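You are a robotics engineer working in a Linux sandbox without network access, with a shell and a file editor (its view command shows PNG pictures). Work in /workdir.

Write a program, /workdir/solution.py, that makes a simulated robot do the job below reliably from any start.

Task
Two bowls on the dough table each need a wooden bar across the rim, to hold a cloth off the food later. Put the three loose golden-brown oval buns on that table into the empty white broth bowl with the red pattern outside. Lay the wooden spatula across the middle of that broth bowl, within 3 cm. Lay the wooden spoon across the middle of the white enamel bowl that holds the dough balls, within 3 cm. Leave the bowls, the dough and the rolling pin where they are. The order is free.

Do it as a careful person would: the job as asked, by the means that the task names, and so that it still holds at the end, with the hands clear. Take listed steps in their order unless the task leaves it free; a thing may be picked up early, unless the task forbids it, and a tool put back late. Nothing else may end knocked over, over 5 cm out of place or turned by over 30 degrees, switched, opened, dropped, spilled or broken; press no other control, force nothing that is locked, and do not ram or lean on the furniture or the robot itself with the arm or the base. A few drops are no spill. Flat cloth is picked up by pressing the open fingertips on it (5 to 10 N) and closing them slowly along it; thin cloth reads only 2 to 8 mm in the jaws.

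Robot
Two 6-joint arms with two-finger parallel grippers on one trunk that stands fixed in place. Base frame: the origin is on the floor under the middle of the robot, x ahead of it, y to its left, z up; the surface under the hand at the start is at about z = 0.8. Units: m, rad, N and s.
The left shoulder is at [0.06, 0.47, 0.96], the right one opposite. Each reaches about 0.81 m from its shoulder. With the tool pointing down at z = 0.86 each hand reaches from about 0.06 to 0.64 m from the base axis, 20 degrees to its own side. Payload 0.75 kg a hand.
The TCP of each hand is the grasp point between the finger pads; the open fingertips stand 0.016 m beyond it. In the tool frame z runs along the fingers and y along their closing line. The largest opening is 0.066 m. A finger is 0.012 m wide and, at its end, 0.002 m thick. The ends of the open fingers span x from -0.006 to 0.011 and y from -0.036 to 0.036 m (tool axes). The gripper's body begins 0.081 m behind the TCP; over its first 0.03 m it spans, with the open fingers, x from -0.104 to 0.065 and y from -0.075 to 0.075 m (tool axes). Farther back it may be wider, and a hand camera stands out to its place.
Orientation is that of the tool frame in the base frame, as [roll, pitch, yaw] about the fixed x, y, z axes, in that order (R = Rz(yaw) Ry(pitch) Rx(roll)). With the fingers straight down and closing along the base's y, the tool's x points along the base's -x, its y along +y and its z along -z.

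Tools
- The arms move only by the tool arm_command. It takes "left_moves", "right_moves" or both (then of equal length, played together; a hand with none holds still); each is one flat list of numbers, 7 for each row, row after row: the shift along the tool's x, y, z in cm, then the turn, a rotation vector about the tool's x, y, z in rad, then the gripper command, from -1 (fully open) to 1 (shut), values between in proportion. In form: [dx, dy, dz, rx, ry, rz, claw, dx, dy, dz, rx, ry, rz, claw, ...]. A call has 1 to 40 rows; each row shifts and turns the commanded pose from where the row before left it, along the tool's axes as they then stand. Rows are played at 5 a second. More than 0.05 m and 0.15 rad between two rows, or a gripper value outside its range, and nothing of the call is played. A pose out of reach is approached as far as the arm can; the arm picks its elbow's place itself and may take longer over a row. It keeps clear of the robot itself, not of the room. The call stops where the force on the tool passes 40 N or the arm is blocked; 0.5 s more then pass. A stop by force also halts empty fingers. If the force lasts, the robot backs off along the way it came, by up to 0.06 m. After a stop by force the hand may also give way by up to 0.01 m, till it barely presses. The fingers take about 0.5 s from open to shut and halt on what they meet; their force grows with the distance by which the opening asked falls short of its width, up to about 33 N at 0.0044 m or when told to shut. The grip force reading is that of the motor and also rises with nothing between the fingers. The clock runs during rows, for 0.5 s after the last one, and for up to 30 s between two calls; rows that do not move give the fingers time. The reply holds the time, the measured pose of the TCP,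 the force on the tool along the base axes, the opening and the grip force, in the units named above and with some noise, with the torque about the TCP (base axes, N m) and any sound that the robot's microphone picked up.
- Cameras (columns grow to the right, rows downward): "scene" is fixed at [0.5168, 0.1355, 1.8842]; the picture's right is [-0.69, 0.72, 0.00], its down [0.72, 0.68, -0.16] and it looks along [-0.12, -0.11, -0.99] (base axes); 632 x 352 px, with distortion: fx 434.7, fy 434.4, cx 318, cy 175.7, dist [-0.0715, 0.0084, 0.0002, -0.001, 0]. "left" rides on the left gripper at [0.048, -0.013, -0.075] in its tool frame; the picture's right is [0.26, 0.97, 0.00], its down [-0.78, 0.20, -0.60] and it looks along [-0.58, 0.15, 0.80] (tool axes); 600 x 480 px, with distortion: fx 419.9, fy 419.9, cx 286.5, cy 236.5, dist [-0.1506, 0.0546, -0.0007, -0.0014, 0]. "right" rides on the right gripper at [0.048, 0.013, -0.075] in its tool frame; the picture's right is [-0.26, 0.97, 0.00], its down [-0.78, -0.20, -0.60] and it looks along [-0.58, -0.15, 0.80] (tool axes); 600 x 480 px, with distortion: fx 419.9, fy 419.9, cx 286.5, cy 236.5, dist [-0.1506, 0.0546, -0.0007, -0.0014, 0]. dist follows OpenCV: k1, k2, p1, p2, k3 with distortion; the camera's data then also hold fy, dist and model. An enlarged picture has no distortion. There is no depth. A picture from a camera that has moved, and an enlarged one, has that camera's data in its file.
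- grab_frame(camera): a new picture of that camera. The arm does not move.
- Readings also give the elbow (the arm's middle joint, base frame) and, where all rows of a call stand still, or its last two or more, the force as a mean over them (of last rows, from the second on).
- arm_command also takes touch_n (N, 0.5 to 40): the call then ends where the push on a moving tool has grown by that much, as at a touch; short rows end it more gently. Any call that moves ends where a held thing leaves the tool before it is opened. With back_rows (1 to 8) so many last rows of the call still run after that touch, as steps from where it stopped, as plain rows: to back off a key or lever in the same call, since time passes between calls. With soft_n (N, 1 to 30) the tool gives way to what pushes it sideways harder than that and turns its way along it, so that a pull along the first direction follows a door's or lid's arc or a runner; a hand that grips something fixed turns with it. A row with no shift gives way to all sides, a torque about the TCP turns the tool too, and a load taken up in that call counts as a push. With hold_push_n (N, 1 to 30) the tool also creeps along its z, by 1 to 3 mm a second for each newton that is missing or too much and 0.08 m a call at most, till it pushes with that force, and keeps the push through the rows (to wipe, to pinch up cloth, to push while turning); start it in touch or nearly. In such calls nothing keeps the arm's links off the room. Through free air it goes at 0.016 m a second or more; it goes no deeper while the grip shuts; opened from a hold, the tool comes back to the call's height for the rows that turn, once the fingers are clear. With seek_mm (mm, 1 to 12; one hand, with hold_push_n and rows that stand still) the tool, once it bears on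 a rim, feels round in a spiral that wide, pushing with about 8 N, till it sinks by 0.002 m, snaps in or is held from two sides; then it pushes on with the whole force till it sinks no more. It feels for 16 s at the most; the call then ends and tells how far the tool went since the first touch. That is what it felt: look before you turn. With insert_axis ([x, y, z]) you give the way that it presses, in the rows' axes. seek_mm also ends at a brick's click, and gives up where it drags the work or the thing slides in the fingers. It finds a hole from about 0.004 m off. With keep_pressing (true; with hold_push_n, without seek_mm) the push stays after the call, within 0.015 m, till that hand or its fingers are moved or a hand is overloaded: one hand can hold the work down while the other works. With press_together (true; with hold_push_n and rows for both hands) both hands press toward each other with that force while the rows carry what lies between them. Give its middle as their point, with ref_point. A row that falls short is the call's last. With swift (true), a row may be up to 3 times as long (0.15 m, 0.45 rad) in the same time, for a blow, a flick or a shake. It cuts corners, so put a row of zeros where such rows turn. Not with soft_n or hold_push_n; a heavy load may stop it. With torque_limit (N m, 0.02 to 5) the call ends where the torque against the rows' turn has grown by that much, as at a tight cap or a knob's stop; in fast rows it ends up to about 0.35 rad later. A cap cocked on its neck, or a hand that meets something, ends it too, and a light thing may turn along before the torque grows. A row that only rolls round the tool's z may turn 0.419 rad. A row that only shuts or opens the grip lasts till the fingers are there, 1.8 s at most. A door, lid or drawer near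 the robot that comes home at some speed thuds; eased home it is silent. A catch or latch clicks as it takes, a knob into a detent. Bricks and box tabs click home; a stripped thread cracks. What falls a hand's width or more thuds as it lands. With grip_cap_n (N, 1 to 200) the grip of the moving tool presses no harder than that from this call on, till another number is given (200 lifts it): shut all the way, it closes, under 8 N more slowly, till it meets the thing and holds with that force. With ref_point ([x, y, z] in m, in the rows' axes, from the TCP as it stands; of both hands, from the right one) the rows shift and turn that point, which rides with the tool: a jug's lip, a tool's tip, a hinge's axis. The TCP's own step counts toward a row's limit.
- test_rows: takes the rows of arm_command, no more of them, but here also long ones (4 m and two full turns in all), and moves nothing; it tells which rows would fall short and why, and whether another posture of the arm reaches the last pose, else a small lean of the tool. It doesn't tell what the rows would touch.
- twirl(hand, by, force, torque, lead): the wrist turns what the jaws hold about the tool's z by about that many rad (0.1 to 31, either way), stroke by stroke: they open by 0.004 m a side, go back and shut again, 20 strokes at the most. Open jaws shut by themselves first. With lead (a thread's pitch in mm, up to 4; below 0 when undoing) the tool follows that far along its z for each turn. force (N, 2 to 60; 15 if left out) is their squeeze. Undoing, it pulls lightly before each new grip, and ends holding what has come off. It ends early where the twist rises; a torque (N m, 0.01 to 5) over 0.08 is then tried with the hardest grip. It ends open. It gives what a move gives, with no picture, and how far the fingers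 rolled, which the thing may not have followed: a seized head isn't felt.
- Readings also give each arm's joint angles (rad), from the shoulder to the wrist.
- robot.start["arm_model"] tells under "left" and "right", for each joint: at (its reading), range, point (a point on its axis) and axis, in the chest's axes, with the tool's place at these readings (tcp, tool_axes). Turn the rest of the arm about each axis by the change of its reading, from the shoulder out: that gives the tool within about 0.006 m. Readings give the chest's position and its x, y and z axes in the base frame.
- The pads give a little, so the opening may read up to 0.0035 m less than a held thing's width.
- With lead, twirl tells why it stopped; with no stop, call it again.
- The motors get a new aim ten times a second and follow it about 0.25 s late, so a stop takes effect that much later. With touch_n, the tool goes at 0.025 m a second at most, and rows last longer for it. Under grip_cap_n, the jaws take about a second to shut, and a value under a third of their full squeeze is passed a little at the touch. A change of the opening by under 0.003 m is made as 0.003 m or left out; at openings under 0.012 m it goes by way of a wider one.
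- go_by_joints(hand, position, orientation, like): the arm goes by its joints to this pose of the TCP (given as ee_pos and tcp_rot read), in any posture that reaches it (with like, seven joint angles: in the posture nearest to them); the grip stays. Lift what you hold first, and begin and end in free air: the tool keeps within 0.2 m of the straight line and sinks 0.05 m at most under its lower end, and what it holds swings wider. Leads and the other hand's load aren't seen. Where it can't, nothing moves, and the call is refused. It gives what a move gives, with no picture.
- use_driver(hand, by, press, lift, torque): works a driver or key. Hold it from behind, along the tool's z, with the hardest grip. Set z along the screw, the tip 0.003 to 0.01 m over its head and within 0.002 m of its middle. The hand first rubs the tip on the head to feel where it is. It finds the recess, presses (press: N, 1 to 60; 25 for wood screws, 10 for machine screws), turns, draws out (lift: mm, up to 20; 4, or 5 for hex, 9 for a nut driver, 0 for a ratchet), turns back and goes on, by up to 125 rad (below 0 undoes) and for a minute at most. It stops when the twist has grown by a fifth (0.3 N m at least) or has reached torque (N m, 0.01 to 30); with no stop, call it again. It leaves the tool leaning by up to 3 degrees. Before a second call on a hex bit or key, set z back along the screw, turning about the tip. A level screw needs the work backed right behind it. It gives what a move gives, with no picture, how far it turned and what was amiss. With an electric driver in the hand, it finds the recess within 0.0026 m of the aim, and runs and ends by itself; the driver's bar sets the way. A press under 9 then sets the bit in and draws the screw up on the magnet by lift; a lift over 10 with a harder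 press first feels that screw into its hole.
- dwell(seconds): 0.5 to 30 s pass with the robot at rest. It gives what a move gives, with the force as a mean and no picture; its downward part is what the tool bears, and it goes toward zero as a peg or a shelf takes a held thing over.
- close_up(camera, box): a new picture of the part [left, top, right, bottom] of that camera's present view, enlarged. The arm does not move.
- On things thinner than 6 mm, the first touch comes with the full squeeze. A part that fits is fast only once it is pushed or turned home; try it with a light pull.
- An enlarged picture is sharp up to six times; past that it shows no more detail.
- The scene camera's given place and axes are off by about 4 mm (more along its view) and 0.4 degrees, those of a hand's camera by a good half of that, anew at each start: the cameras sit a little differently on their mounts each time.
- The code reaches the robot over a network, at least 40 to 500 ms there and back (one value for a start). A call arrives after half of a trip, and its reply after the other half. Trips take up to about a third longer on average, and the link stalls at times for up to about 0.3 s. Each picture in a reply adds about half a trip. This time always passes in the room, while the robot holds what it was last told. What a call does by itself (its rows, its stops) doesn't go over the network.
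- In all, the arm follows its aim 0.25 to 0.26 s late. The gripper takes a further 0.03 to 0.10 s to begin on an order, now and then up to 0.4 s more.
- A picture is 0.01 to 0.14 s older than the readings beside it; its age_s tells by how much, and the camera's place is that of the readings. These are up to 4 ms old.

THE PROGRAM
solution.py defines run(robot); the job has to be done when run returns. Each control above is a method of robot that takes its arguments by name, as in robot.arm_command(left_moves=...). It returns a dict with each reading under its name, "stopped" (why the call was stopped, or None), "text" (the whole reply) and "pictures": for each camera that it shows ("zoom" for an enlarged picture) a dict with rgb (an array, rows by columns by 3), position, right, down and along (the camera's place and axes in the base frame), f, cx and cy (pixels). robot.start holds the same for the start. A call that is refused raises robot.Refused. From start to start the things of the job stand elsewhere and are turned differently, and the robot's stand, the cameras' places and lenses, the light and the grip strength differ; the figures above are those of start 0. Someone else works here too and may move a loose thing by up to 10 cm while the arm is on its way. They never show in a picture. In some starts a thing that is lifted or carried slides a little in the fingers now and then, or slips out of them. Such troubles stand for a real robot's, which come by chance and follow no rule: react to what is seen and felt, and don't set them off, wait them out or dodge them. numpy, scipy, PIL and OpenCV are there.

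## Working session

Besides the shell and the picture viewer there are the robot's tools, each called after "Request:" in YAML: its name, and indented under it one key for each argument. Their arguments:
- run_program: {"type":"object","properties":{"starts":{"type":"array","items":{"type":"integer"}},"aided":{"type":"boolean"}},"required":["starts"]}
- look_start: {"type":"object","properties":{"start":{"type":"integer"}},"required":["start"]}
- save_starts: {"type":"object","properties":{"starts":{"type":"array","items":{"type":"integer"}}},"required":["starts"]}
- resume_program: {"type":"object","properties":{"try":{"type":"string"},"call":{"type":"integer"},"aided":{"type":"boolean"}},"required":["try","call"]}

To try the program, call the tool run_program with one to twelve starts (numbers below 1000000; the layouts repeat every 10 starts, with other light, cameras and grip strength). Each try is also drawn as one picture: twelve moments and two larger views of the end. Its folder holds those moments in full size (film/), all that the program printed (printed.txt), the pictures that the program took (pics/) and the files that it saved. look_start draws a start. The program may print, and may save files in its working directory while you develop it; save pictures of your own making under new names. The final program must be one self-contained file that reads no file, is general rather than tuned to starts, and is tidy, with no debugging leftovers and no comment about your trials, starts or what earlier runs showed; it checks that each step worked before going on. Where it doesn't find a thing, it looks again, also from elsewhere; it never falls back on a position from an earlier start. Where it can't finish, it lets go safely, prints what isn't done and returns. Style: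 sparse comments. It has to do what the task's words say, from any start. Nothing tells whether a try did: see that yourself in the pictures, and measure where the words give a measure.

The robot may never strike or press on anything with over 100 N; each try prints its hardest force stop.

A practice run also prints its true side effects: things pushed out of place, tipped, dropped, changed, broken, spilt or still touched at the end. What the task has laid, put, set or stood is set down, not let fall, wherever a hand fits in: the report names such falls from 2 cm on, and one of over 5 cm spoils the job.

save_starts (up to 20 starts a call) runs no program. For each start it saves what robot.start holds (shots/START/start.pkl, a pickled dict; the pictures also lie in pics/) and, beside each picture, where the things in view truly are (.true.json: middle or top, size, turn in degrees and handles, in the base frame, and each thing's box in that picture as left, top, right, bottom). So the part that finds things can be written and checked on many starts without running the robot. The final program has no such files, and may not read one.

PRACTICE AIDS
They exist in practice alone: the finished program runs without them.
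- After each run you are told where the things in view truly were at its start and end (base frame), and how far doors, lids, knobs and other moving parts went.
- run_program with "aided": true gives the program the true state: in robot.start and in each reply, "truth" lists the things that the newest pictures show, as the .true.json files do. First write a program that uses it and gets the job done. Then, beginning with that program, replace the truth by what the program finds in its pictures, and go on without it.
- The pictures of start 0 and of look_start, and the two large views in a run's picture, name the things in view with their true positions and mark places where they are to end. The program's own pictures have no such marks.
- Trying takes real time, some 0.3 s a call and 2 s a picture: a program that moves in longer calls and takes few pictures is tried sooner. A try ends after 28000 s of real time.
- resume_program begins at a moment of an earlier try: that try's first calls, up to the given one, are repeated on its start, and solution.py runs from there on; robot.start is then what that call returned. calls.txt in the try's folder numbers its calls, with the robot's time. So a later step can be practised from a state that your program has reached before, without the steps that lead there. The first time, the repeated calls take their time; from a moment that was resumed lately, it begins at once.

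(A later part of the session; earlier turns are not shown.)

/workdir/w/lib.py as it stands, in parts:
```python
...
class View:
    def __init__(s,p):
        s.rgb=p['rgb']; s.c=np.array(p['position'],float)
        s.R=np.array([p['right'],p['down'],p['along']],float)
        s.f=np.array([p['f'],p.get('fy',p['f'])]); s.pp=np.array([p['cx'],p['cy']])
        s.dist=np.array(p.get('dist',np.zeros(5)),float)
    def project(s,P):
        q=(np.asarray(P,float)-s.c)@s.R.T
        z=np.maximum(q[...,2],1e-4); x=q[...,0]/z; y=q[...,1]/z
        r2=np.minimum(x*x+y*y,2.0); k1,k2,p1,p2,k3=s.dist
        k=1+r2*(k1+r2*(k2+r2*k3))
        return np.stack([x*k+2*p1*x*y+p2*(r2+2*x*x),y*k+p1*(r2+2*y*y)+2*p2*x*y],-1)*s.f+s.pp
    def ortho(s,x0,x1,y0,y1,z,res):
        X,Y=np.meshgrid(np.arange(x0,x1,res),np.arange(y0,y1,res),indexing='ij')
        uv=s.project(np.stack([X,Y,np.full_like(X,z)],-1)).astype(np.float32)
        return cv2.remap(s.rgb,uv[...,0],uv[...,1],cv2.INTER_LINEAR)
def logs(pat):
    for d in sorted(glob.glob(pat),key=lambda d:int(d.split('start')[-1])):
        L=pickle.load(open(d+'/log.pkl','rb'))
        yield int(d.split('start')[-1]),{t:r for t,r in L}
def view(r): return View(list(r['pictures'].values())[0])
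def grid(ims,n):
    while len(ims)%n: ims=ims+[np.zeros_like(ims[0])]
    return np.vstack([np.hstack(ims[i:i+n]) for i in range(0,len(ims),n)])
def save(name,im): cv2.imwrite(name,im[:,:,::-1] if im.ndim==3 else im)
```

View /workdir/w/a.png

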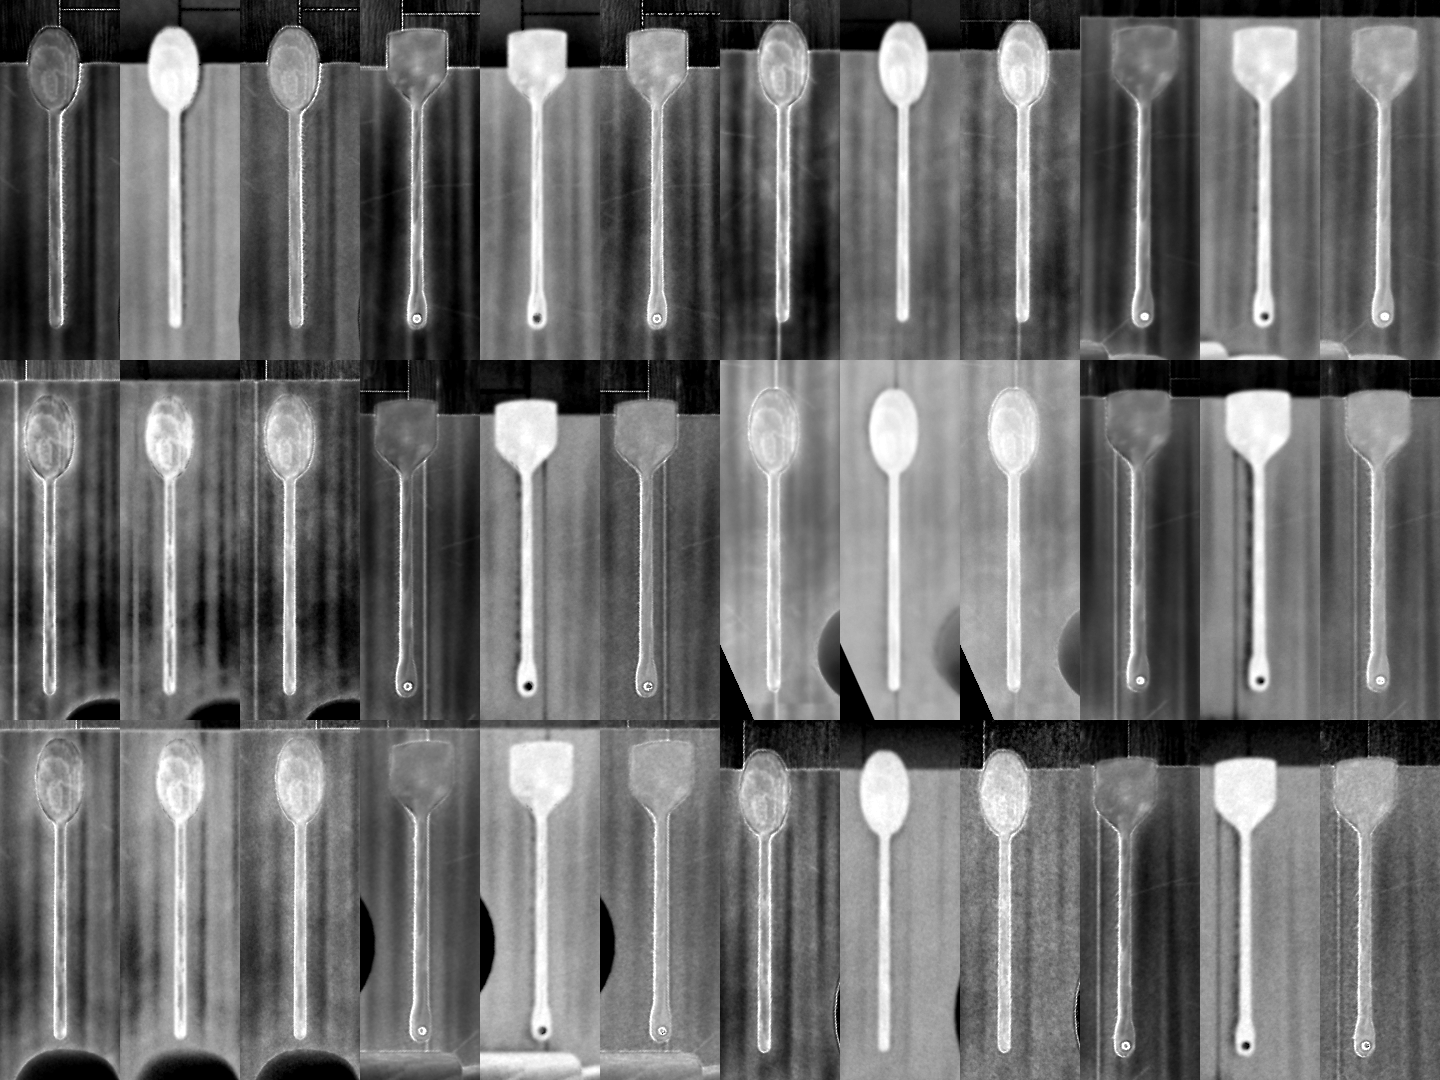

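```bash
cd /workdir/w; cat > shape.py <<'EOF'
from lib import *
from scipy.ndimage import map_coordinates
from scipy.optimize import minimize
PROF={'spoon':[(-149.5,2),(-146,5.5),(60,5.5),(67,7),(75,15),(88,22),(105,24),(122,22),(138,15),(147,7),(149.5,1)],
'spatula':[(-148.5,2),(-143,7.5),(-133,9),(-110,6),(0,5),(65,5),(72,8),(97,28.5),(144,27),(148,14),(148.5,1)]}
def outline(prof,step=0.004):
    p=np.array(prof)/1000; p=np.vstack([p*[1,-1],p[::-1],p[:1]*[1,-1]])
    s=np.r_[0,np.cumsum(np.linalg.norm(np.diff(p,axis=0),axis=1))]
    t=np.arange(0,s[-1],step); P=np.c_[np.interp(t,s,p[:,0]),np.interp(t,s,p[:,1])]
    d=np.roll(P,-1,0)-np.roll(P,1,0); N=np.c_[d[:,1],-d[:,0]]; N/=np.linalg.norm(N,axis=1)[:,None]
    return P,N
acc={'spoon':[],'spatula':[]}
for k,L in logs('../runs/004_*'):
    T={t['name']:t for t in L['scene']['truth']}
    for tag,n in (('zR','spoon'),('zL','spatula')):
        v=view(L[tag]); F=v.rgb[...,0].astype(np.float32)-v.rgb[...,2]
        P,N=outline(PROF[n]); c=T['wooden '+n]['centre']
        def w(x,Q):
            R=np.array([[np.cos(x[2]),-np.sin(x[2])],[np.sin(x[2]),np.cos(x[2])]])
            q=Q@R.T+x[:2]; return np.concatenate([q,np.full(q.shape[:-1]+(1,),0.807)],-1)
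        def sc(x,d):
            a=v.project(w(x,P-N*d)); b=v.project(w(x,P+N*d))
            return -np.mean(np.tanh((map_coordinates(F,a.T[::-1],order=1)-map_coordinates(F,b.T[::-1],order=1))/25))
        x=min((np.array([c[0]+i*.003,c[1]+j*.003,np.pi]) for i in range(-7,8) for j in range(-7,8)),key=lambda x:sc(x,.003))
        for d in (.003,.0015): x=minimize(lambda y:sc(y*[1e-3,1e-3,1e-2],d),x/[1e-3,1e-3,1e-2],method='Powell').x*[1e-3,1e-3,1e-2]
        print(k,n,np.round((x[:2]-c[:2])*1000),round(np.degrees(x[2]),1),round(sc(x,.003),2),end=' | ')
        Q=np.stack(np.meshgrid(np.arange(-160,160,.25),np.arange(-40,40,.25)),-1)/1000
        u=v.project(w(x,Q)).astype(np.float32); 
        if k!=4: acc[n].append(cv2.remap(F,u[...,0],u[...,1],cv2.INTER_LINEAR))
    print()
out=[]
for n in acc:
    M=np.mean(acc[n],0); im=cv2.cvtColor(cv2.normalize(M,None,0,255,cv2.NORM_MINMAX).astype(np.uint8),cv2.COLOR_GRAY2RGB)
    for p in outline(PROF[n])[0]: cv2.circle(im,(int(p[0]*4000+640),int(p[1]*4000+160)),2,(255,0,0),-1)
    out.append(im)
    g=np.gradient(cv2.GaussianBlur(M,(0,0),2),axis=0)
    print(n,[(s,(np.argmin(g[:,s*4+640])-np.argmax(g[:,s*4+640]))/8) for s in (-147,-144,-140,-133,-125,-115,-105,-90,-60,-30,0,30,50,60,65,70,75,80,88,97,105,115,125,135,142,146)])
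save('a.png',np.vstack(out))
EOF
python3 shape.py | sed 's/np.float64//g'
```

```text
1 spoon [-5. -6.] 180.4 -0.92 | 1 spatula [-3. -4.] 180.0 -0.82 | 
2 spoon [ -2. -16.] 179.7 -0.88 | 2 spatula [  4. -14.] 179.6 -0.9 | 
3 spoon [-10.   3.] 179.8 -0.9 | 3 spatula [-5.  3.] 179.9 -0.73 | 
4 spoon [-14.  -0.] 180.3 -0.69 | 4 spatula [-12.   0.] 180.0 -0.76 | 
5 spoon [-1.  6.] 180.0 -0.81 | 5 spatula [-2. 12.] 180.1 -0.75 | 
10 spoon [  2. -11.] 180.1 -0.78 | 10 spatula [  7. -14.] 180.3 -0.83 | 
13 spoon [-4. -1.] 180.9 -0.9 | 13 spatula [-18.   3.] 180.6 -0.78 | 
14 spoon [-2. -6.] 180.1 -0.92 | 14 spatula [-2. -2.] 180.0 -0.77 | 
15 spoon [-15.   0.] 179.9 -0.74 | 15 spatula [-11.   0.] 180.3 -0.76 | 
16 spoon [ -1. -16.] 179.9 -0.86 | 16 spatula [  5. -16.] 180.1 -0.79 | 
17 spoon [ 4. -4.] 180.7 -0.91 | 17 spatula [ 1. -4.] 180.9 -0.85 | 
19 spoon [4. 3.] 180.1 -0.88 | 19 spatula [4. 2.] 180.3 -0.81 | 
spoon [(-147, (5.625)), (-144, (5.875)), (-140, (5.875)), (-133, (6.0)), (-125, (6.0)), (-115, (6.0)), (-105, (5.875)), (-90, (5.875)), (-60, (5.75)), (-30, (5.75)), (0, (5.25)), (30, (5.125)), (50, (5.125)), (60, (5.25)), (65, (6.25)), (70, (10.0)), (75, (15.625)), (80, (19.375)), (88, (22.125)), (97, (23.875)), (105, (24.5)), (115, (24.375)), (125, (22.875)), (135, (19.25)), (142, (14.5)), (146, (10.0))]
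spatula [(-147, (8.5)), (-144, (-3.25)), (-140, (-3.875)), (-133, (9.5)), (-125, (8.75)), (-115, (6.375)), (-105, (5.875)), (-90, (5.875)), (-60, (5.625)), (-30, (5.5)), (0, (5.375)), (30, (5.125)), (50, (5.125)), (60, (5.125)), (65, (5.375)), (70, (5.5)), (75, (7.125)), (80, (9.375)), (88, (19.875)), (97, (27.25)), (105, (30.5)), (115, (30.5)), (125, (30.25)), (135, (30.25)), (142, (29.875)), (146, (23.75))]
```

View /workdir/w/a.png

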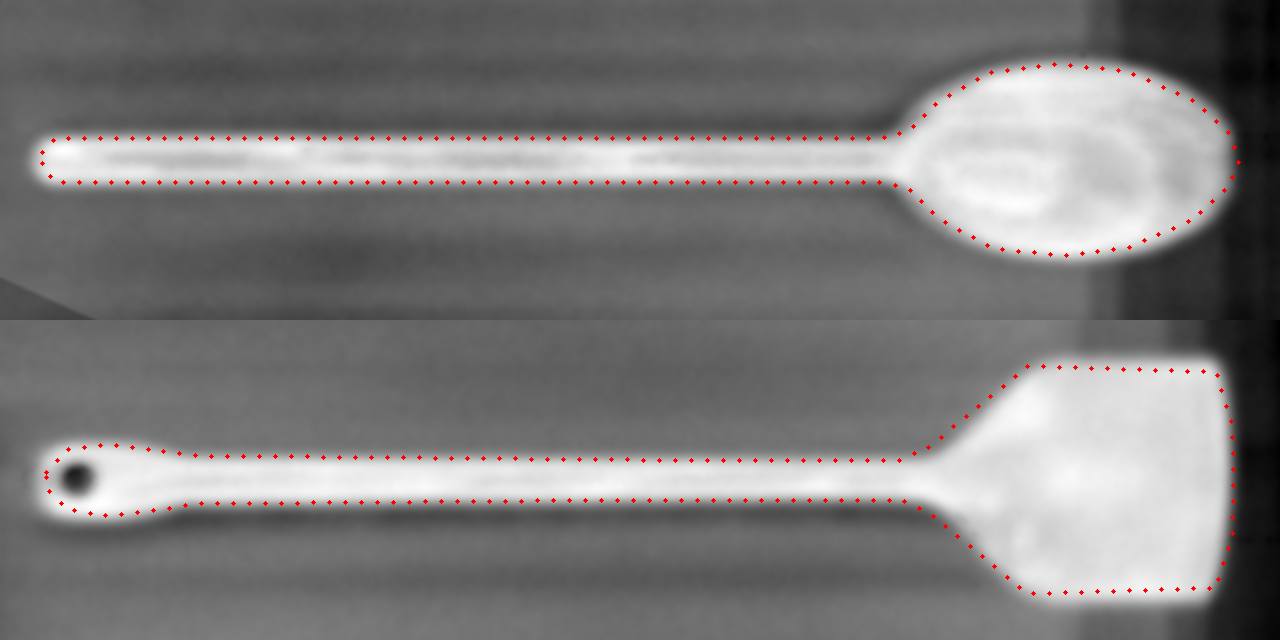

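```bash
cd /workdir/w; python3 -c "
from lib import *
ims=[];i2=[];i3=[]
for k,L in logs('../runs/004_*'):
    c=max((t for t in L['scene']['truth'] if t['name']=='baursak'),key=lambda t:t['centre'][1])
    v=view(L['bun']); im=v.rgb[0:200,170:370].copy()
    ims.append(im)
    c=c['centre']
    o=view(L['zM']).ortho(c[0]-0.05,c[0]+0.05-1e-6,c[1]-0.05,c[1]+0.05-1e-6,0.814,0.0005); i2.append(o)
    c=[t for t in L['scene']['truth'] if t['name']=='broth bowl'][0]['centre']
    o=view(L['zB']).ortho(c[0]-0.1,c[0]+0.1-1e-6,c[1]-0.1,c[1]+0.1-1e-6,0.873,0.001); i3.append(o)
    g=im.reshape(-1,3).astype(float); s=(g[:,0]-g[:,2])/(g.sum(1)+10); m=s>np.percentile(s,90); print(k,g[m].mean(0).round(),np.median(v.rgb[100:200,200:400].reshape(-1,3),0),end=' | ')
    g=i2[-1].reshape(-1,3).astype(float); s=(g[:,0]-g[:,2])/(g.sum(1)+10); m=s>np.percentile(s,95); print(g[m].mean(0).round(),np.median(g,0))
save('a.png',grid(ims+i2+i3,6))
"
```

```text
1 [201. 117.  41.] [238. 195. 139.] | [193. 114.  35.] [213. 162. 101.]
2 [135.  73.  24.] [158. 121.  89.] | [195. 112.  39.] [209. 164. 119.]
3 [144.  81.  28.] [162. 126.  95.] | [183. 115.  44.] [180. 143. 103.]
4 [180. 104.  35.] [215. 182. 133.] | [183. 106.  32.] [195. 150.  96.]
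5 [174.  96.  34.] [196. 152. 112.] | [196. 112.  40.] [205. 157. 110.]
10 [179.  97.  34.] [211. 171. 122.] | [204. 117.  37.] [208. 153.  98.]
13 [128.  65.  19.] [154. 110.  74.] | [175.  94.  31.] [184. 137.  93.]
14 [147.  79.  26.] [191. 143. 105.] | [196. 115.  43.] [212. 160. 111.]
15 [170.  93.  31.] [207. 166. 115.] | [203. 120.  41.] [213. 166. 112.]
16 [193. 107.  39.] [225. 166. 120.] | [165.  93.  31.] [166. 121.  81.]
17 [155.  84.  27.] [193. 150. 105.] | [197. 123.  45.] [195. 153. 103.]
19 [154.  84.  28.] [181. 136.  90.] | [202. 120.  42.] [214. 170. 121.]
```

View /workdir/w/a.png

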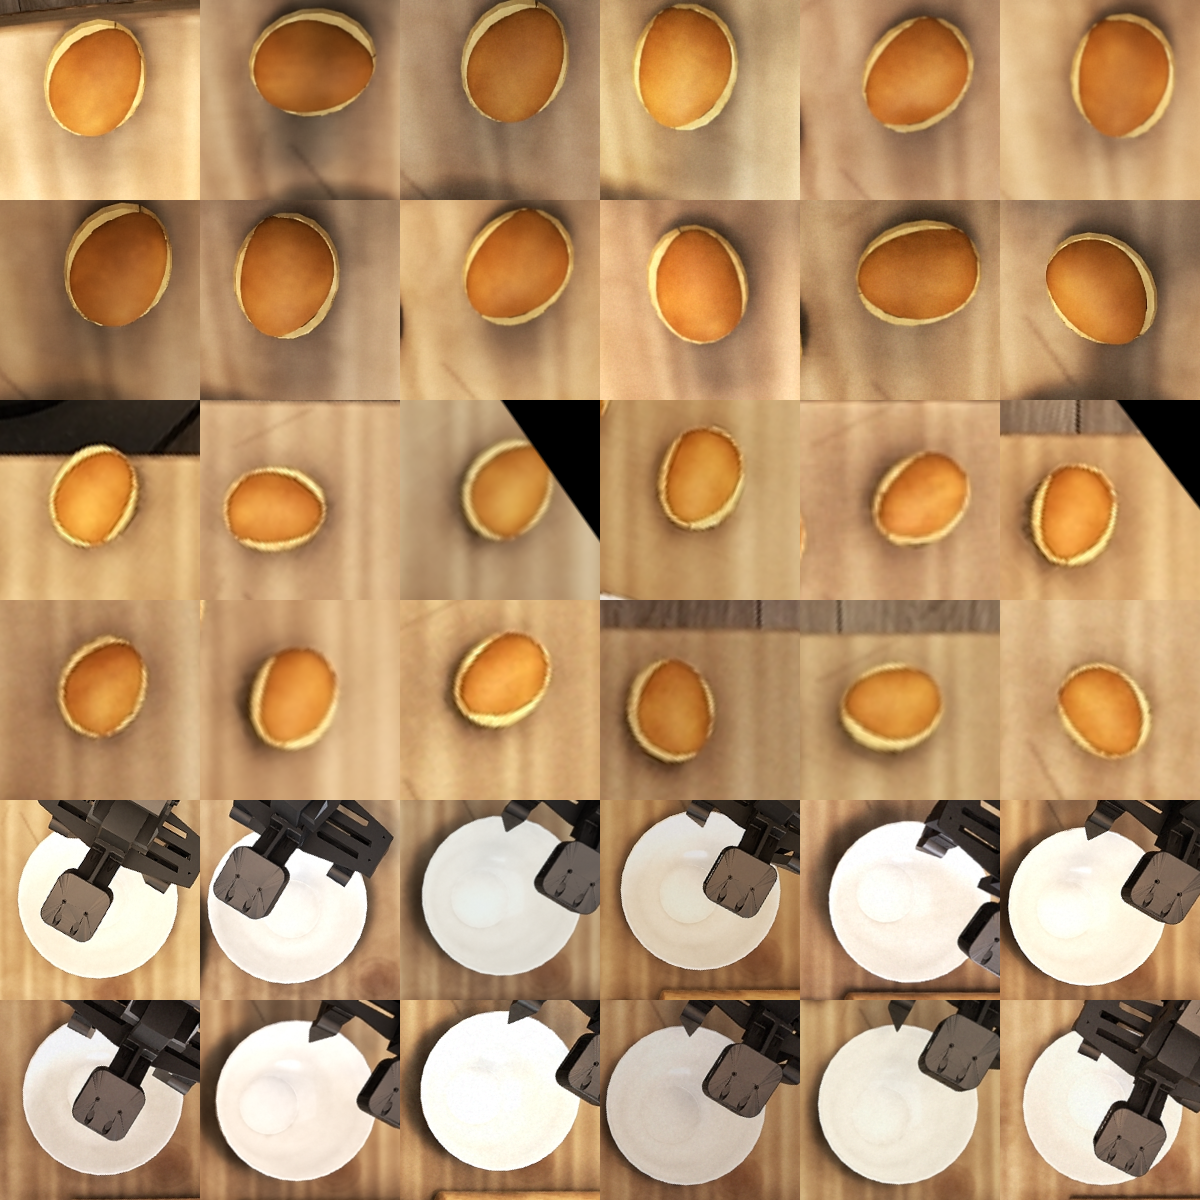

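```bash
cd /workdir/w; cat > vis.py <<'EOF'
import cv2
import numpy as np
from scipy.spatial.transform import Rotation

TABLE = 0.80
AREA = (0.22, 0.80, -0.66, 0.66)
UP = np.array([0.0, 0.0, 1.0])
RIM = {"broth bowl": (0.0785, 0.873), "enamel bowl": (0.107, 0.870)}
HALF_WIDTH_MM = {
    "spoon": [(-150, 2), (-147, 5.8), (-60, 5.8), (60, 5.1), (66, 6.5), (75, 15), (82, 20), (95, 23.5),
              (110, 24.4), (125, 22.7), (136, 18.5), (145, 11), (149.5, 2)],
    "spatula": [(-149, 2), (-145, 7.5), (-135, 9.5), (-125, 8.7), (-113, 6), (0, 5.3), (71, 5.3), (79, 9),
                (99, 29), (144, 29.5), (147.5, 15), (148.5, 1)],
}


def turn(yaw):
    return Rotation.from_euler("z", yaw).as_matrix()


def outline(name, step=0.004):
    """Points round a thing's edge and their outward normals, in its own frame."""
    if name in RIM:
        a = np.linspace(0, 2 * np.pi, 120, endpoint=False)
        normals = np.c_[np.cos(a), np.sin(a), 0 * a]
        return normals * RIM[name][0], normals
    side = np.array(HALF_WIDTH_MM[name]) / 1000
    loop = np.vstack([side * [1, -1], side[::-1], side[:1] * [1, -1]])
    run = np.r_[0, np.cumsum(np.linalg.norm(np.diff(loop, axis=0), axis=1))]
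    at = np.arange(0, run[-1], step)
    points = np.c_[np.interp(at, run, loop[:, 0]), np.interp(at, run, loop[:, 1]), 0 * at]
    normals = np.cross(np.roll(points, -1, 0) - np.roll(points, 1, 0), UP)
    return points, normals / np.linalg.norm(normals, axis=1, keepdims=True)


class View:
    """One picture with its camera."""

    def __init__(self, picture):
        self.eye = np.array(picture["position"], float)
        self.axes = np.array([picture["right"], picture["down"], picture["along"]], float)
        self.focal = np.array([picture["f"], picture.get("fy", picture["f"])])
        self.middle = np.array([picture["cx"], picture["cy"]])
        self.dist = np.array(picture.get("dist", np.zeros(5)), float)
        self.rgb = np.asarray(picture["rgb"], np.float32)
        self.size = np.array(self.rgb.shape[1::-1])
        red, _, blue = cv2.split(cv2.GaussianBlur(self.rgb, (0, 0), 0.7))
        self.wood, self.white = red - blue, 1.5 * blue - 0.5 * red

    def layer(self, name):
        return self.white if name in RIM else self.wood

    def project(self, points):
        q = (np.asarray(points, float) - self.eye) @ self.axes.T
        xy = q[..., :2] / np.maximum(q[..., 2:], 1e-3)
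        x, y = xy[..., 0], xy[..., 1]
        r2 = np.minimum(x * x + y * y, 2.0)
        k1, k2, p1, p2, k3 = self.dist
        k = 1 + r2 * (k1 + r2 * (k2 + r2 * k3))
        bent = [x * k + 2 * p1 * x * y + p2 * (r2 + 2 * x * x), y * k + p1 * (r2 + 2 * y * y) + 2 * p2 * x * y]
        return np.stack(bent, -1) * self.focal + self.middle

    def sample(self, layer, points):
        """The layer's values at a 2-D array of points; NaN outside the picture."""
        uv = np.clip(self.project(points), -9, 9999).astype(np.float32)
        return cv2.remap(layer, uv[..., 0], uv[..., 1], cv2.INTER_LINEAR, borderValue=(np.nan,) * 4)


def plane(area, z, step):
    x, y = np.meshgrid(np.arange(*area[:2], step), np.arange(*area[2:], step), indexing="ij")
    return np.stack([x, y, np.full_like(x, z)], -1)


def sweep(view, name, z, area=AREA, step=0.003):
    """Best place and turn of the thing's outline anywhere in the area, at height z."""
    points, normals = outline(name)
    reach = int(np.abs(points).max() / step) + 12
    grid = plane(np.add(area, np.array([-1, 1, -1, 1]) * reach * step), z, step)
    flat = cv2.GaussianBlur(view.sample(view.layer(name), grid), (5, 5), 0.8)
    fall = -np.nan_to_num(np.stack(np.gradient(flat), -1))
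    fall /= np.linalg.norm(fall, axis=-1, keepdims=True) + (8 if name in RIM else 3)
    best = (-1, None, None)
    for yaw in [0.0] if name in RIM else np.radians(np.arange(0, 360, 2.5)):
        cells = np.round(points @ turn(yaw).T / step).astype(int)[:, :2] + reach
        low, high = cells.min(0), cells.max(0) + 1
        stencil = np.zeros((*(high - low), 2), np.float32)
        np.add.at(stencil, tuple((cells - low).T), (normals @ turn(yaw).T)[:, :2])
        score = cv2.matchTemplate(fall, stencil, cv2.TM_CCORR) / len(points)
        _, top, _, (col, row) = cv2.minMaxLoc(score)
        if top > best[0]:
            best = (top, grid[0, 0] + np.r_[np.array([row, col]) - low + reach, 0] * step, yaw)
    return best


def contrast(view, name, poses, gap):
    """Edge evidence (-1 to 1, NaN if out of the picture) along the outline, for poses x, y, z, roll, pitch, yaw."""
    points, normals = outline(name)
    turns = Rotation.from_euler("xyz", poses[:, 3:]).as_matrix().transpose(0, 2, 1)
    inner, outer = (view.sample(view.layer(name), (points + side * gap * normals) @ turns + poses[:, None, :3])
                    for side in (-1, 1))
    return np.tanh((inner - outer) / (60 if name in RIM else 25))


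def fit(view, name, pose, spread, gaps=(0.005, 0.003, 0.002, 0.0012)):
    """Refines a pose by sampling round it; spread is the doubt in each of its six numbers."""
    rng = np.random.default_rng(0)
    prior, spread = np.array(pose, float), np.array(spread, float)
    free = spread > 0
    best, mean, cov = prior, np.zeros(free.sum()), np.eye(free.sum())
    for i, gap in enumerate(np.repeat(gaps, 2)):
        draws = rng.multivariate_normal(mean, cov, 1500 if i == 0 else 300)
        poses = np.tile(prior, (len(draws), 1))
        poses[:, free] += draws * spread[free]
        score = np.nan_to_num(contrast(view, name, poses, gap)).mean(1) - 0.004 * (draws ** 2).sum(1)
        top = np.argsort(-score)[:20]
        best, mean = poses[top[0]], draws[top[:5]].mean(0)
        cov = np.cov(draws[top].T) * 1.2 + 1e-4 * np.eye(len(mean))
    return best, contrast(view, name, best[None], 0.0025)[0]


def find_buns(view, area=AREA, z=TABLE + 0.02, step=0.001):
    """Orange caps of a bun's size: middle, turn of the long axis, and area as a share of one cap."""
    grid = plane(area, z, step)
    rgb = cv2.GaussianBlur(np.nan_to_num(view.sample(view.rgb, grid)), (0, 0), 0.8)
    red, green, blue = cv2.split(rgb + 1)
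    mask = (blue < 0.36 * red) & (green > 0.42 * red) & (green < 0.74 * red) & (red > 60)
    mask = cv2.morphologyEx(mask.astype(np.uint8), cv2.MORPH_OPEN, cv2.getStructuringElement(cv2.MORPH_ELLIPSE, (13, 13)))
    count, labels = cv2.connectedComponents(mask)
    found = []
    for k in range(1, count):
        points = grid[labels == k]
        size, axes = np.linalg.eigh(np.cov(points[:, :2].T))
        found.append((points.mean(0), np.arctan2(axes[1, 1], axes[0, 1]), len(points) * step ** 2 / 1.2e-3, 4 * np.sqrt(size),rgb[labels==k].mean(0)))
    return found
EOF
cat > t1.py <<'EOF'
from vis import *
import pickle,json,time,sys
from lib import logs
np.set_printoptions(precision=3,suppress=True,linewidth=200)
def test(tag,pic,T):
    v=View(pic); out=f'{tag:>4}'
    for n,tn in (('spoon','wooden spoon'),('spatula','wooden spatula'),('broth bowl',)*2,('enamel bowl',)*2):
        z=RIM[n][1] if n in RIM else 0.807
        s,p,yaw=sweep(v,n,z)
        q,e=fit(v,n,[*p,0,0,yaw],[.004,.004,0,0,0,0 if n in RIM else .02])
        c=[t for t in T if t['name']==tn][0]['centre']
        out+=f' | {s:.2f} {np.nan_to_num(e).mean():.2f} {(q[0]-c[0])*1000:4.0f} {(q[1]-c[1])*1000:4.0f} {np.degrees(q[5]):3.0f}'
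    B=np.array([t['centre'] for t in T if t['name']=='baursak'])
    for p,yaw,a,sz,col in find_buns(v):
        d=np.linalg.norm(B[:,:2]-p[:2],axis=1).min()
        if a>0.3 or d<0.025: out+=f' {"B" if d<0.025 else "x"}{a:.2f}'+('' if d<0.025 else f'({p[0]:.2f},{p[1]:.2f})')
    print(out,flush=True)
t0=time.time()
for k,L in logs('../runs/004_*'): test(f'p{k}',L['scene']['pictures']['scene'],L['scene']['truth'])
print(time.time()-t0)
for i in (0,6,7,8,9,11,12,18):
    s=pickle.load(open(f'../shots/{i}/start.pkl','rb')); test(f's{i}',s['pictures']['scene'],json.load(open(f'../shots/{i}/pics/000_scene.true.json'))['things'])
EOF
python3 t1.py
```

```text
  p1 | 0.70 0.54   -4   -6 181 | 0.74 0.63   -2   -4 180 | 0.86 0.94   -1   -4   0 | 0.87 0.97   -3   -3   0 B0.48 B0.43 B1.06
  p2 | 0.72 0.58   -1  -17 180 | 0.75 0.69    6  -15 180 | 0.87 0.97    4  -14   0 | 0.87 0.97    1  -13   0 B0.86 B0.81 B1.00
  p3 | 0.70 0.52  -10    3 180 | 0.65 0.41   -5    2 180 | 0.81 0.83   -6    2   0 | 0.82 0.89   -8    1   0
  p4 | 0.57 0.41   61  621 266 | 0.62 0.37  -13   -1 180 | 0.82 0.85  -11   -1   0 | 0.82 0.89  -13   -0   0 B0.33 B0.64 B0.51
  p5 | 0.67 0.53   -8    6 180 | 0.67 0.46   -2   12 180 | 0.83 0.86    1   10   0 | 0.84 0.92    0    7   0 B0.55 B0.52 B0.50
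 p10 | 0.57 0.35    4  -12 180 | 0.59 0.36    6  -16 180 | 0.85 0.92    4  -13   0 | 0.84 0.93    3  -12   0 B0.10
 p13 | 0.73 0.62   -4   -2 181 | 0.70 0.57   -9    2 181 | 0.85 0.93   -5    2   0 | 0.85 0.95   -4    1   0 B0.92 B1.05 B1.09
 p14 | 0.73 0.56   -2   -6 180 | 0.67 0.49  119 -707 180 | 0.82 0.84   -1   -4   0 | 0.83 0.89   -2   -5   0 B0.90 B0.91 B0.95
 p15 | 0.59 0.45  158  539  91 | 0.56 0.33   -1 -582 181 | 0.82 0.86  -11    1   0 | 0.84 0.93  -12   -1   0
 p16 | 0.70 0.51   -1  -16 180 | 0.65 0.42    5  -16 180 | 0.82 0.86    4  -15   0 | 0.83 0.91    3  -15   0 B0.99 B0.97 B1.03
 p17 | 0.73 0.62    4   -4 181 | 0.69 0.52    1   -4 181 | 0.84 0.89    3   -3   0 | 0.85 0.94    5   -2   0 B0.94 B0.98 B0.99
 p19 | 0.70 0.55    3    3 180 | 0.73 0.59    4    1 180 | 0.86 0.93    4    2   0 | 0.85 0.94    3    3   0 B0.68 B0.67 B0.97
38.5259006023407
  s0 | 0.72 0.58    0   10 180 | 0.75 0.67    5    5 180 | 0.87 0.96    3    6   0 | 0.85 0.95   -1    9   0 B0.55 B1.00 B0.77
  s6 | 0.72 0.56   -2  -11 180 | 0.67 0.49   -3 -625 180 | 0.86 0.94    1   -8   0 | 0.85 0.95    0   -8   0 B0.60 B0.14 B0.59
  s7 | 0.71 0.58   -3    2 180 | 0.65 0.49   12 -622 180 | 0.84 0.89   -1    4   0 | 0.85 0.95   -2    2   0 B0.40 B0.57 B0.60
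  s8 | 0.67 0.53  -57  645 180 | 0.74 0.65   -8    7 180 | 0.86 0.94   -8    7   0 | 0.85 0.95   -9    7   0 B0.39 B0.93 B1.02
  s9 | 0.73 0.59    2   -2 180 | 0.70 0.54    3   -4 180 | 0.87 0.95    3   -2   0 | 0.85 0.95    1   -1   0 B1.01 B1.05 B1.07
 s11 | 0.67 0.45  -13  676 180 | 0.72 0.55   -3    2 180 | 0.84 0.90   -2    1   0 | 0.86 0.96   -3    1   0 B0.42 B0.30 B0.71
 s12 | 0.69 0.51   -5   -4 180 | 0.63 0.44   26 -669 180 | 0.85 0.92   -3   -1   0 | 0.85 0.94   -3   -2   0 B1.05 B0.73 B1.08
 s18 | 0.72 0.56   -9   -5 180 | 0.75 0.65   -5   -4 180 | 0.86 0.95   -6   -4   0 | 0.86 0.97   -8   -3   0 B0.65 B1.01 B1.00
```

```bash
cd /workdir/w; cat > t2.py <<'EOF'
from vis import *
import pickle,json,time,sys
from lib import logs,save,grid
np.set_printoptions(precision=2,suppress=True,linewidth=200)
ims=[]
for k,L in logs('../runs/004_*'):
  for tag in ('scene','zM'):
    v=View(list(L[tag]['pictures'].values())[0])
    rgb=v.sample(v.rgb,plane(AREA,0.82,0.002))
    R,G,B=cv2.split(rgb)
    S=np.log((R+15)**2/((G+15)*(B+15)))
    med=np.nanmedian(S); S=cv2.GaussianBlur(np.nan_to_num(S),(0,0),1.5)
    T=L['scene']['truth']
    def at(c,r=10):
        i,j=int((c[0]-AREA[0])/.002),int((c[1]-AREA[2])/.002); return S[max(0,i-r):i+r,j-r:j+r].max()
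    t={t['name']:t['centre'] for t in T}
    print(k,tag,'%.2f'%med,np.array([at(t['centre']) for t in T if t['name']=='baursak']),np.array([at(np.add(t[n],[-.11,0,0]),5) for n in('wooden spoon','wooden spatula')]),end=' || ')
    if k in (3,10,15,16) : ims.append(np.clip((S-med)*200+60,0,255).astype(np.uint8))
  print()
save('a.png',grid(ims,2))
EOF
python3 t2.py
```

```text
1 scene 0.63 [1.71 1.72 1.72] [0.94 0.93] || 1 zM 0.69 [1.87 1.93 1.88] [0.   1.07] || 
2 scene 0.57 [1.74 1.82 1.71] [0.96 0.87] || 2 zM 0.58 [1.82 1.91 1.76] [0.   0.92] || 
3 scene 0.37 [1.27 1.3  1.25] [0.66 0.66] || 3 zM 0.51 [1.65 1.69 1.67] [0.91 0.  ] || 
4 scene 0.60 [1.72 1.69 1.57] [0.84 0.88] || 4 zM 0.70 [1.91 1.96 1.85] [1.01 1.06] || 
5 scene 0.51 [1.74 1.74 1.74] [0.75 0.81] || 5 zM 0.59 [1.89 1.92 1.91] [0. 0.] || 
10 scene 0.49 [1.47 1.52 1.54] [0.75 0.75] || 10 zM 0.73 [1.94 1.99 1.95] [1.13 0.  ] || 
13 scene 0.67 [1.95 1.88 1.94] [0.98 1.  ] || 13 zM 0.68 [2.03 1.97 1.97] [0.23 1.02] || 
14 scene 0.61 [1.73 1.69 1.66] [1.   0.98] || 14 zM 0.62 [1.88 1.86 1.78] [0. 0.] || 
15 scene 0.42 [1.41 1.38 1.38] [0.64 0.7 ] || 15 zM 0.63 [1.82 1.79 1.8 ] [1.02 0.  ] || 
16 scene 0.65 [1.63 1.66 1.59] [1.03 0.93] || 16 zM 0.72 [1.84 1.82 1.76] [1.12 0.69] || 
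17 scene 0.57 [1.48 1.62 1.6 ] [0.92 0.94] || 17 zM 0.62 [1.63 1.79 1.76] [0.98 0.  ] || 
19 scene 0.55 [1.56 1.63 1.53] [0.88 0.86] || 19 zM 0.62 [1.79 1.86 1.77] [1.04 0.6 ] || 
```

View /workdir/w/a.png

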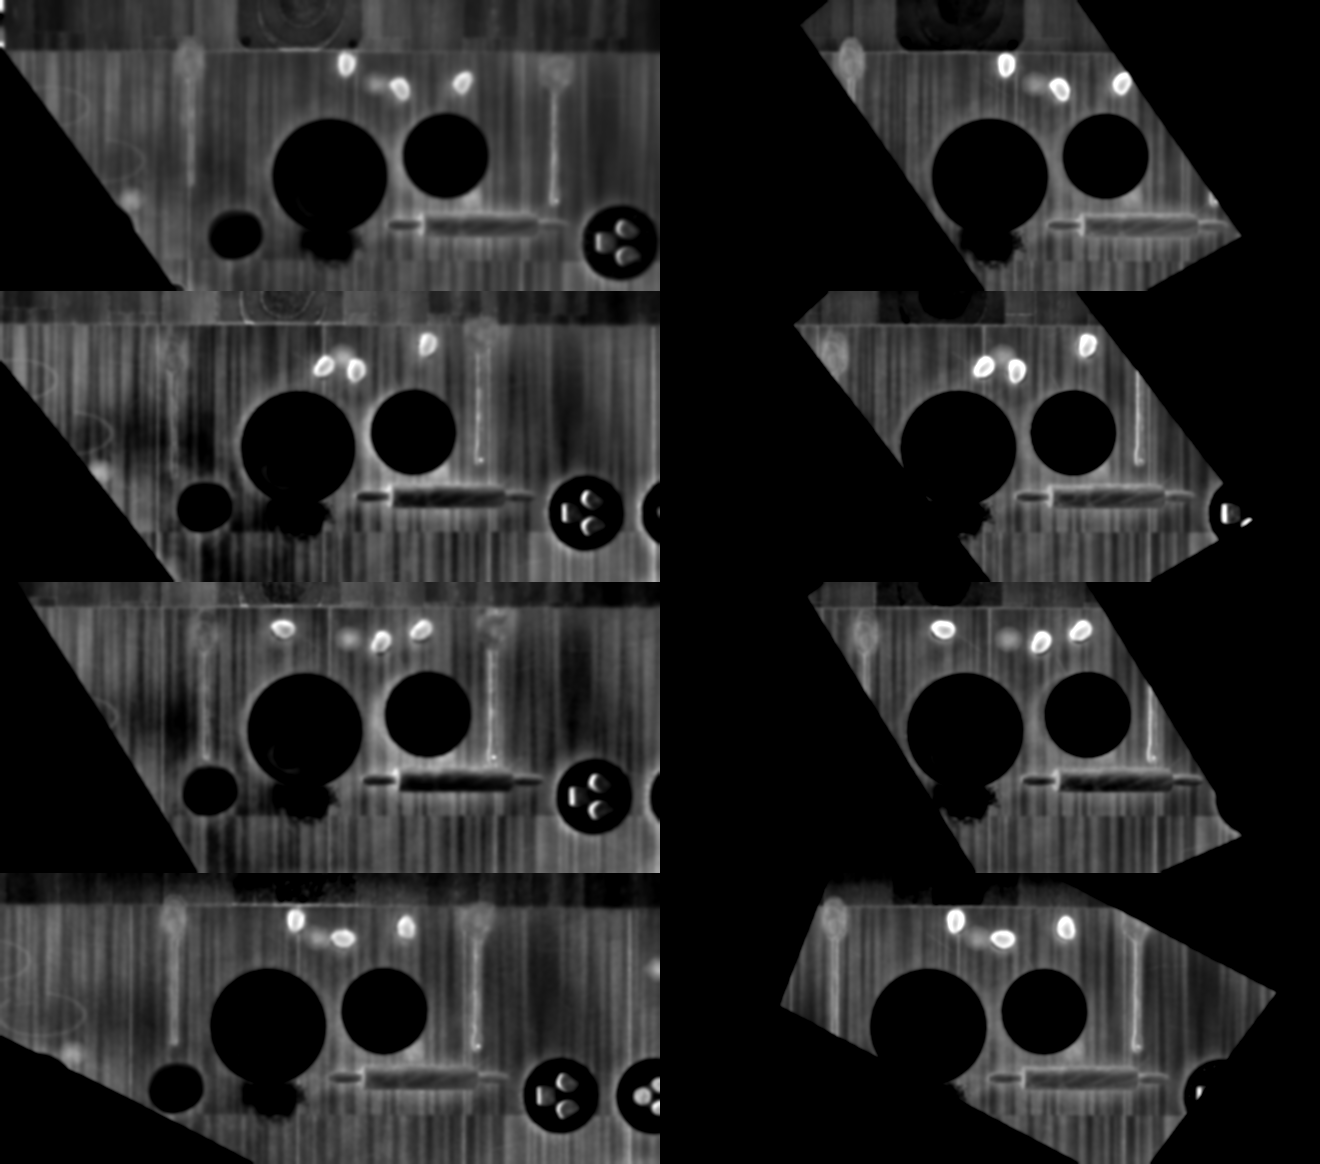

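```bash
cd /workdir/w; python3 - <<'EOF'
from lib import *
for k,L in logs('../runs/004_*'):
    if k in (1,13,14,16):
        f=lambda r:[t['centre'] for t in r['truth'] if t['name']=='wooden spoon']
        print(k,f(L['start']),f(L['scene']),L['scene']['t'],f(L['spoon']))
# finger inner face from the left camera's picture
v=View(pickle.load(open('../shots/0/start.pkl','rb'))['pictures']['left'])
s=pickle.load(open('../shots/0/start.pkl','rb'))
from scipy.spatial.transform import Rotation as Rot
R=Rot.from_euler('xyz',s['left_tcp_rot']).as_matrix(); p=np.array(s['left_ee_pos'])
K=np.array([[v.f[0],0,v.pp[0]],[0,v.f[1],v.pp[1]],[0,0,1]])
for uv,y in (((416,177),.033),((402,207),.033),((445,479),.033),((599,415),.033),((152,112),-.033),((150,148),-.033),((0,470),-.033),((0,270),-.033)):
    n=cv2.undistortPoints(np.array([[uv]],float),K,v.dist)[0,0]; d=R.T@(v.R.T@np.r_[n,1]); c=R.T@(v.c-p)
    print(uv,np.round((c+d*(y-c[1])/d[1])*1000,1))
EOF
```

```text
Traceback (most recent call last):
  File "<stdin>", line 5, in <module>
KeyError: 't'
```

```bash
cd /workdir/w; python3 - <<'EOF'
from lib import *
for k,L in logs('../runs/004_*'):
    if k in (1,13,14,16):
        f=lambda r:[t['centre'] for t in r['truth'] if t['name']=='wooden spoon']
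        print(k,f(L['start']),f(L['scene']),f(L['spoon']),list(L['scene'].keys()))
v=View(pickle.load(open('../shots/0/start.pkl','rb'))['pictures']['left'])
s=pickle.load(open('../shots/0/start.pkl','rb'))
from scipy.spatial.transform import Rotation as Rot
R=Rot.from_euler('xyz',s['left_tcp_rot']).as_matrix(); p=np.array(s['left_ee_pos'])
K=np.array([[v.f[0],0,v.pp[0]],[0,v.f[1],v.pp[1]],[0,0,1]])
for uv,y in (((416,177),.033),((402,207),.033),((445,479),.033),((599,415),.033),((152,112),-.033),((150,148),-.033),((0,470),-.033),((0,270),-.033)):
    n=cv2.undistortPoints(np.array([[uv]],float),K,v.dist)[0,0]; d=R.T@(v.R.T@np.r_[n,1]); c=R.T@(v.c-p)
    print(uv,np.round((c+d*(y-c[1])/d[1])*1000,1))
EOF
```

```text
1 [[0.442, -0.259, 0.808]] [[0.442, -0.259, 0.808]] [[0.442, -0.258, 0.808]] ['stopped', 'text', 'taken', 'truth', 'pictures']
13 [[0.45, -0.283, 0.808]] [[0.45, -0.283, 0.808]] [[0.455, -0.221, 0.808]] ['stopped', 'text', 'taken', 'truth', 'pictures']
14 [[0.587, -0.39, 0.808]] [[0.587, -0.39, 0.808]] [[0.559, -0.444, 0.808]] ['stopped', 'text', 'taken', 'truth', 'pictures']
16 [[0.412, -0.298, 0.808]] [[0.412, -0.298, 0.808]] [[0.42, -0.269, 0.808]] ['stopped', 'text', 'taken', 'truth', 'pictures']
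(416, 177) [ 5.8 33.  21.2]
(402, 207) [-3.5 33.  20.8]
(445, 479) [-17.8  33.  -44.7]
(599, 415) [ 15.1  33.  -51.2]
(152, 112) [  9.2 -33.   13.5]
(150, 148) [ -0.2 -33.   14.8]
(0, 470) [ -9.4 -33.  -54.3]
(0, 270) [ 15.6 -33.  -45.5]
```

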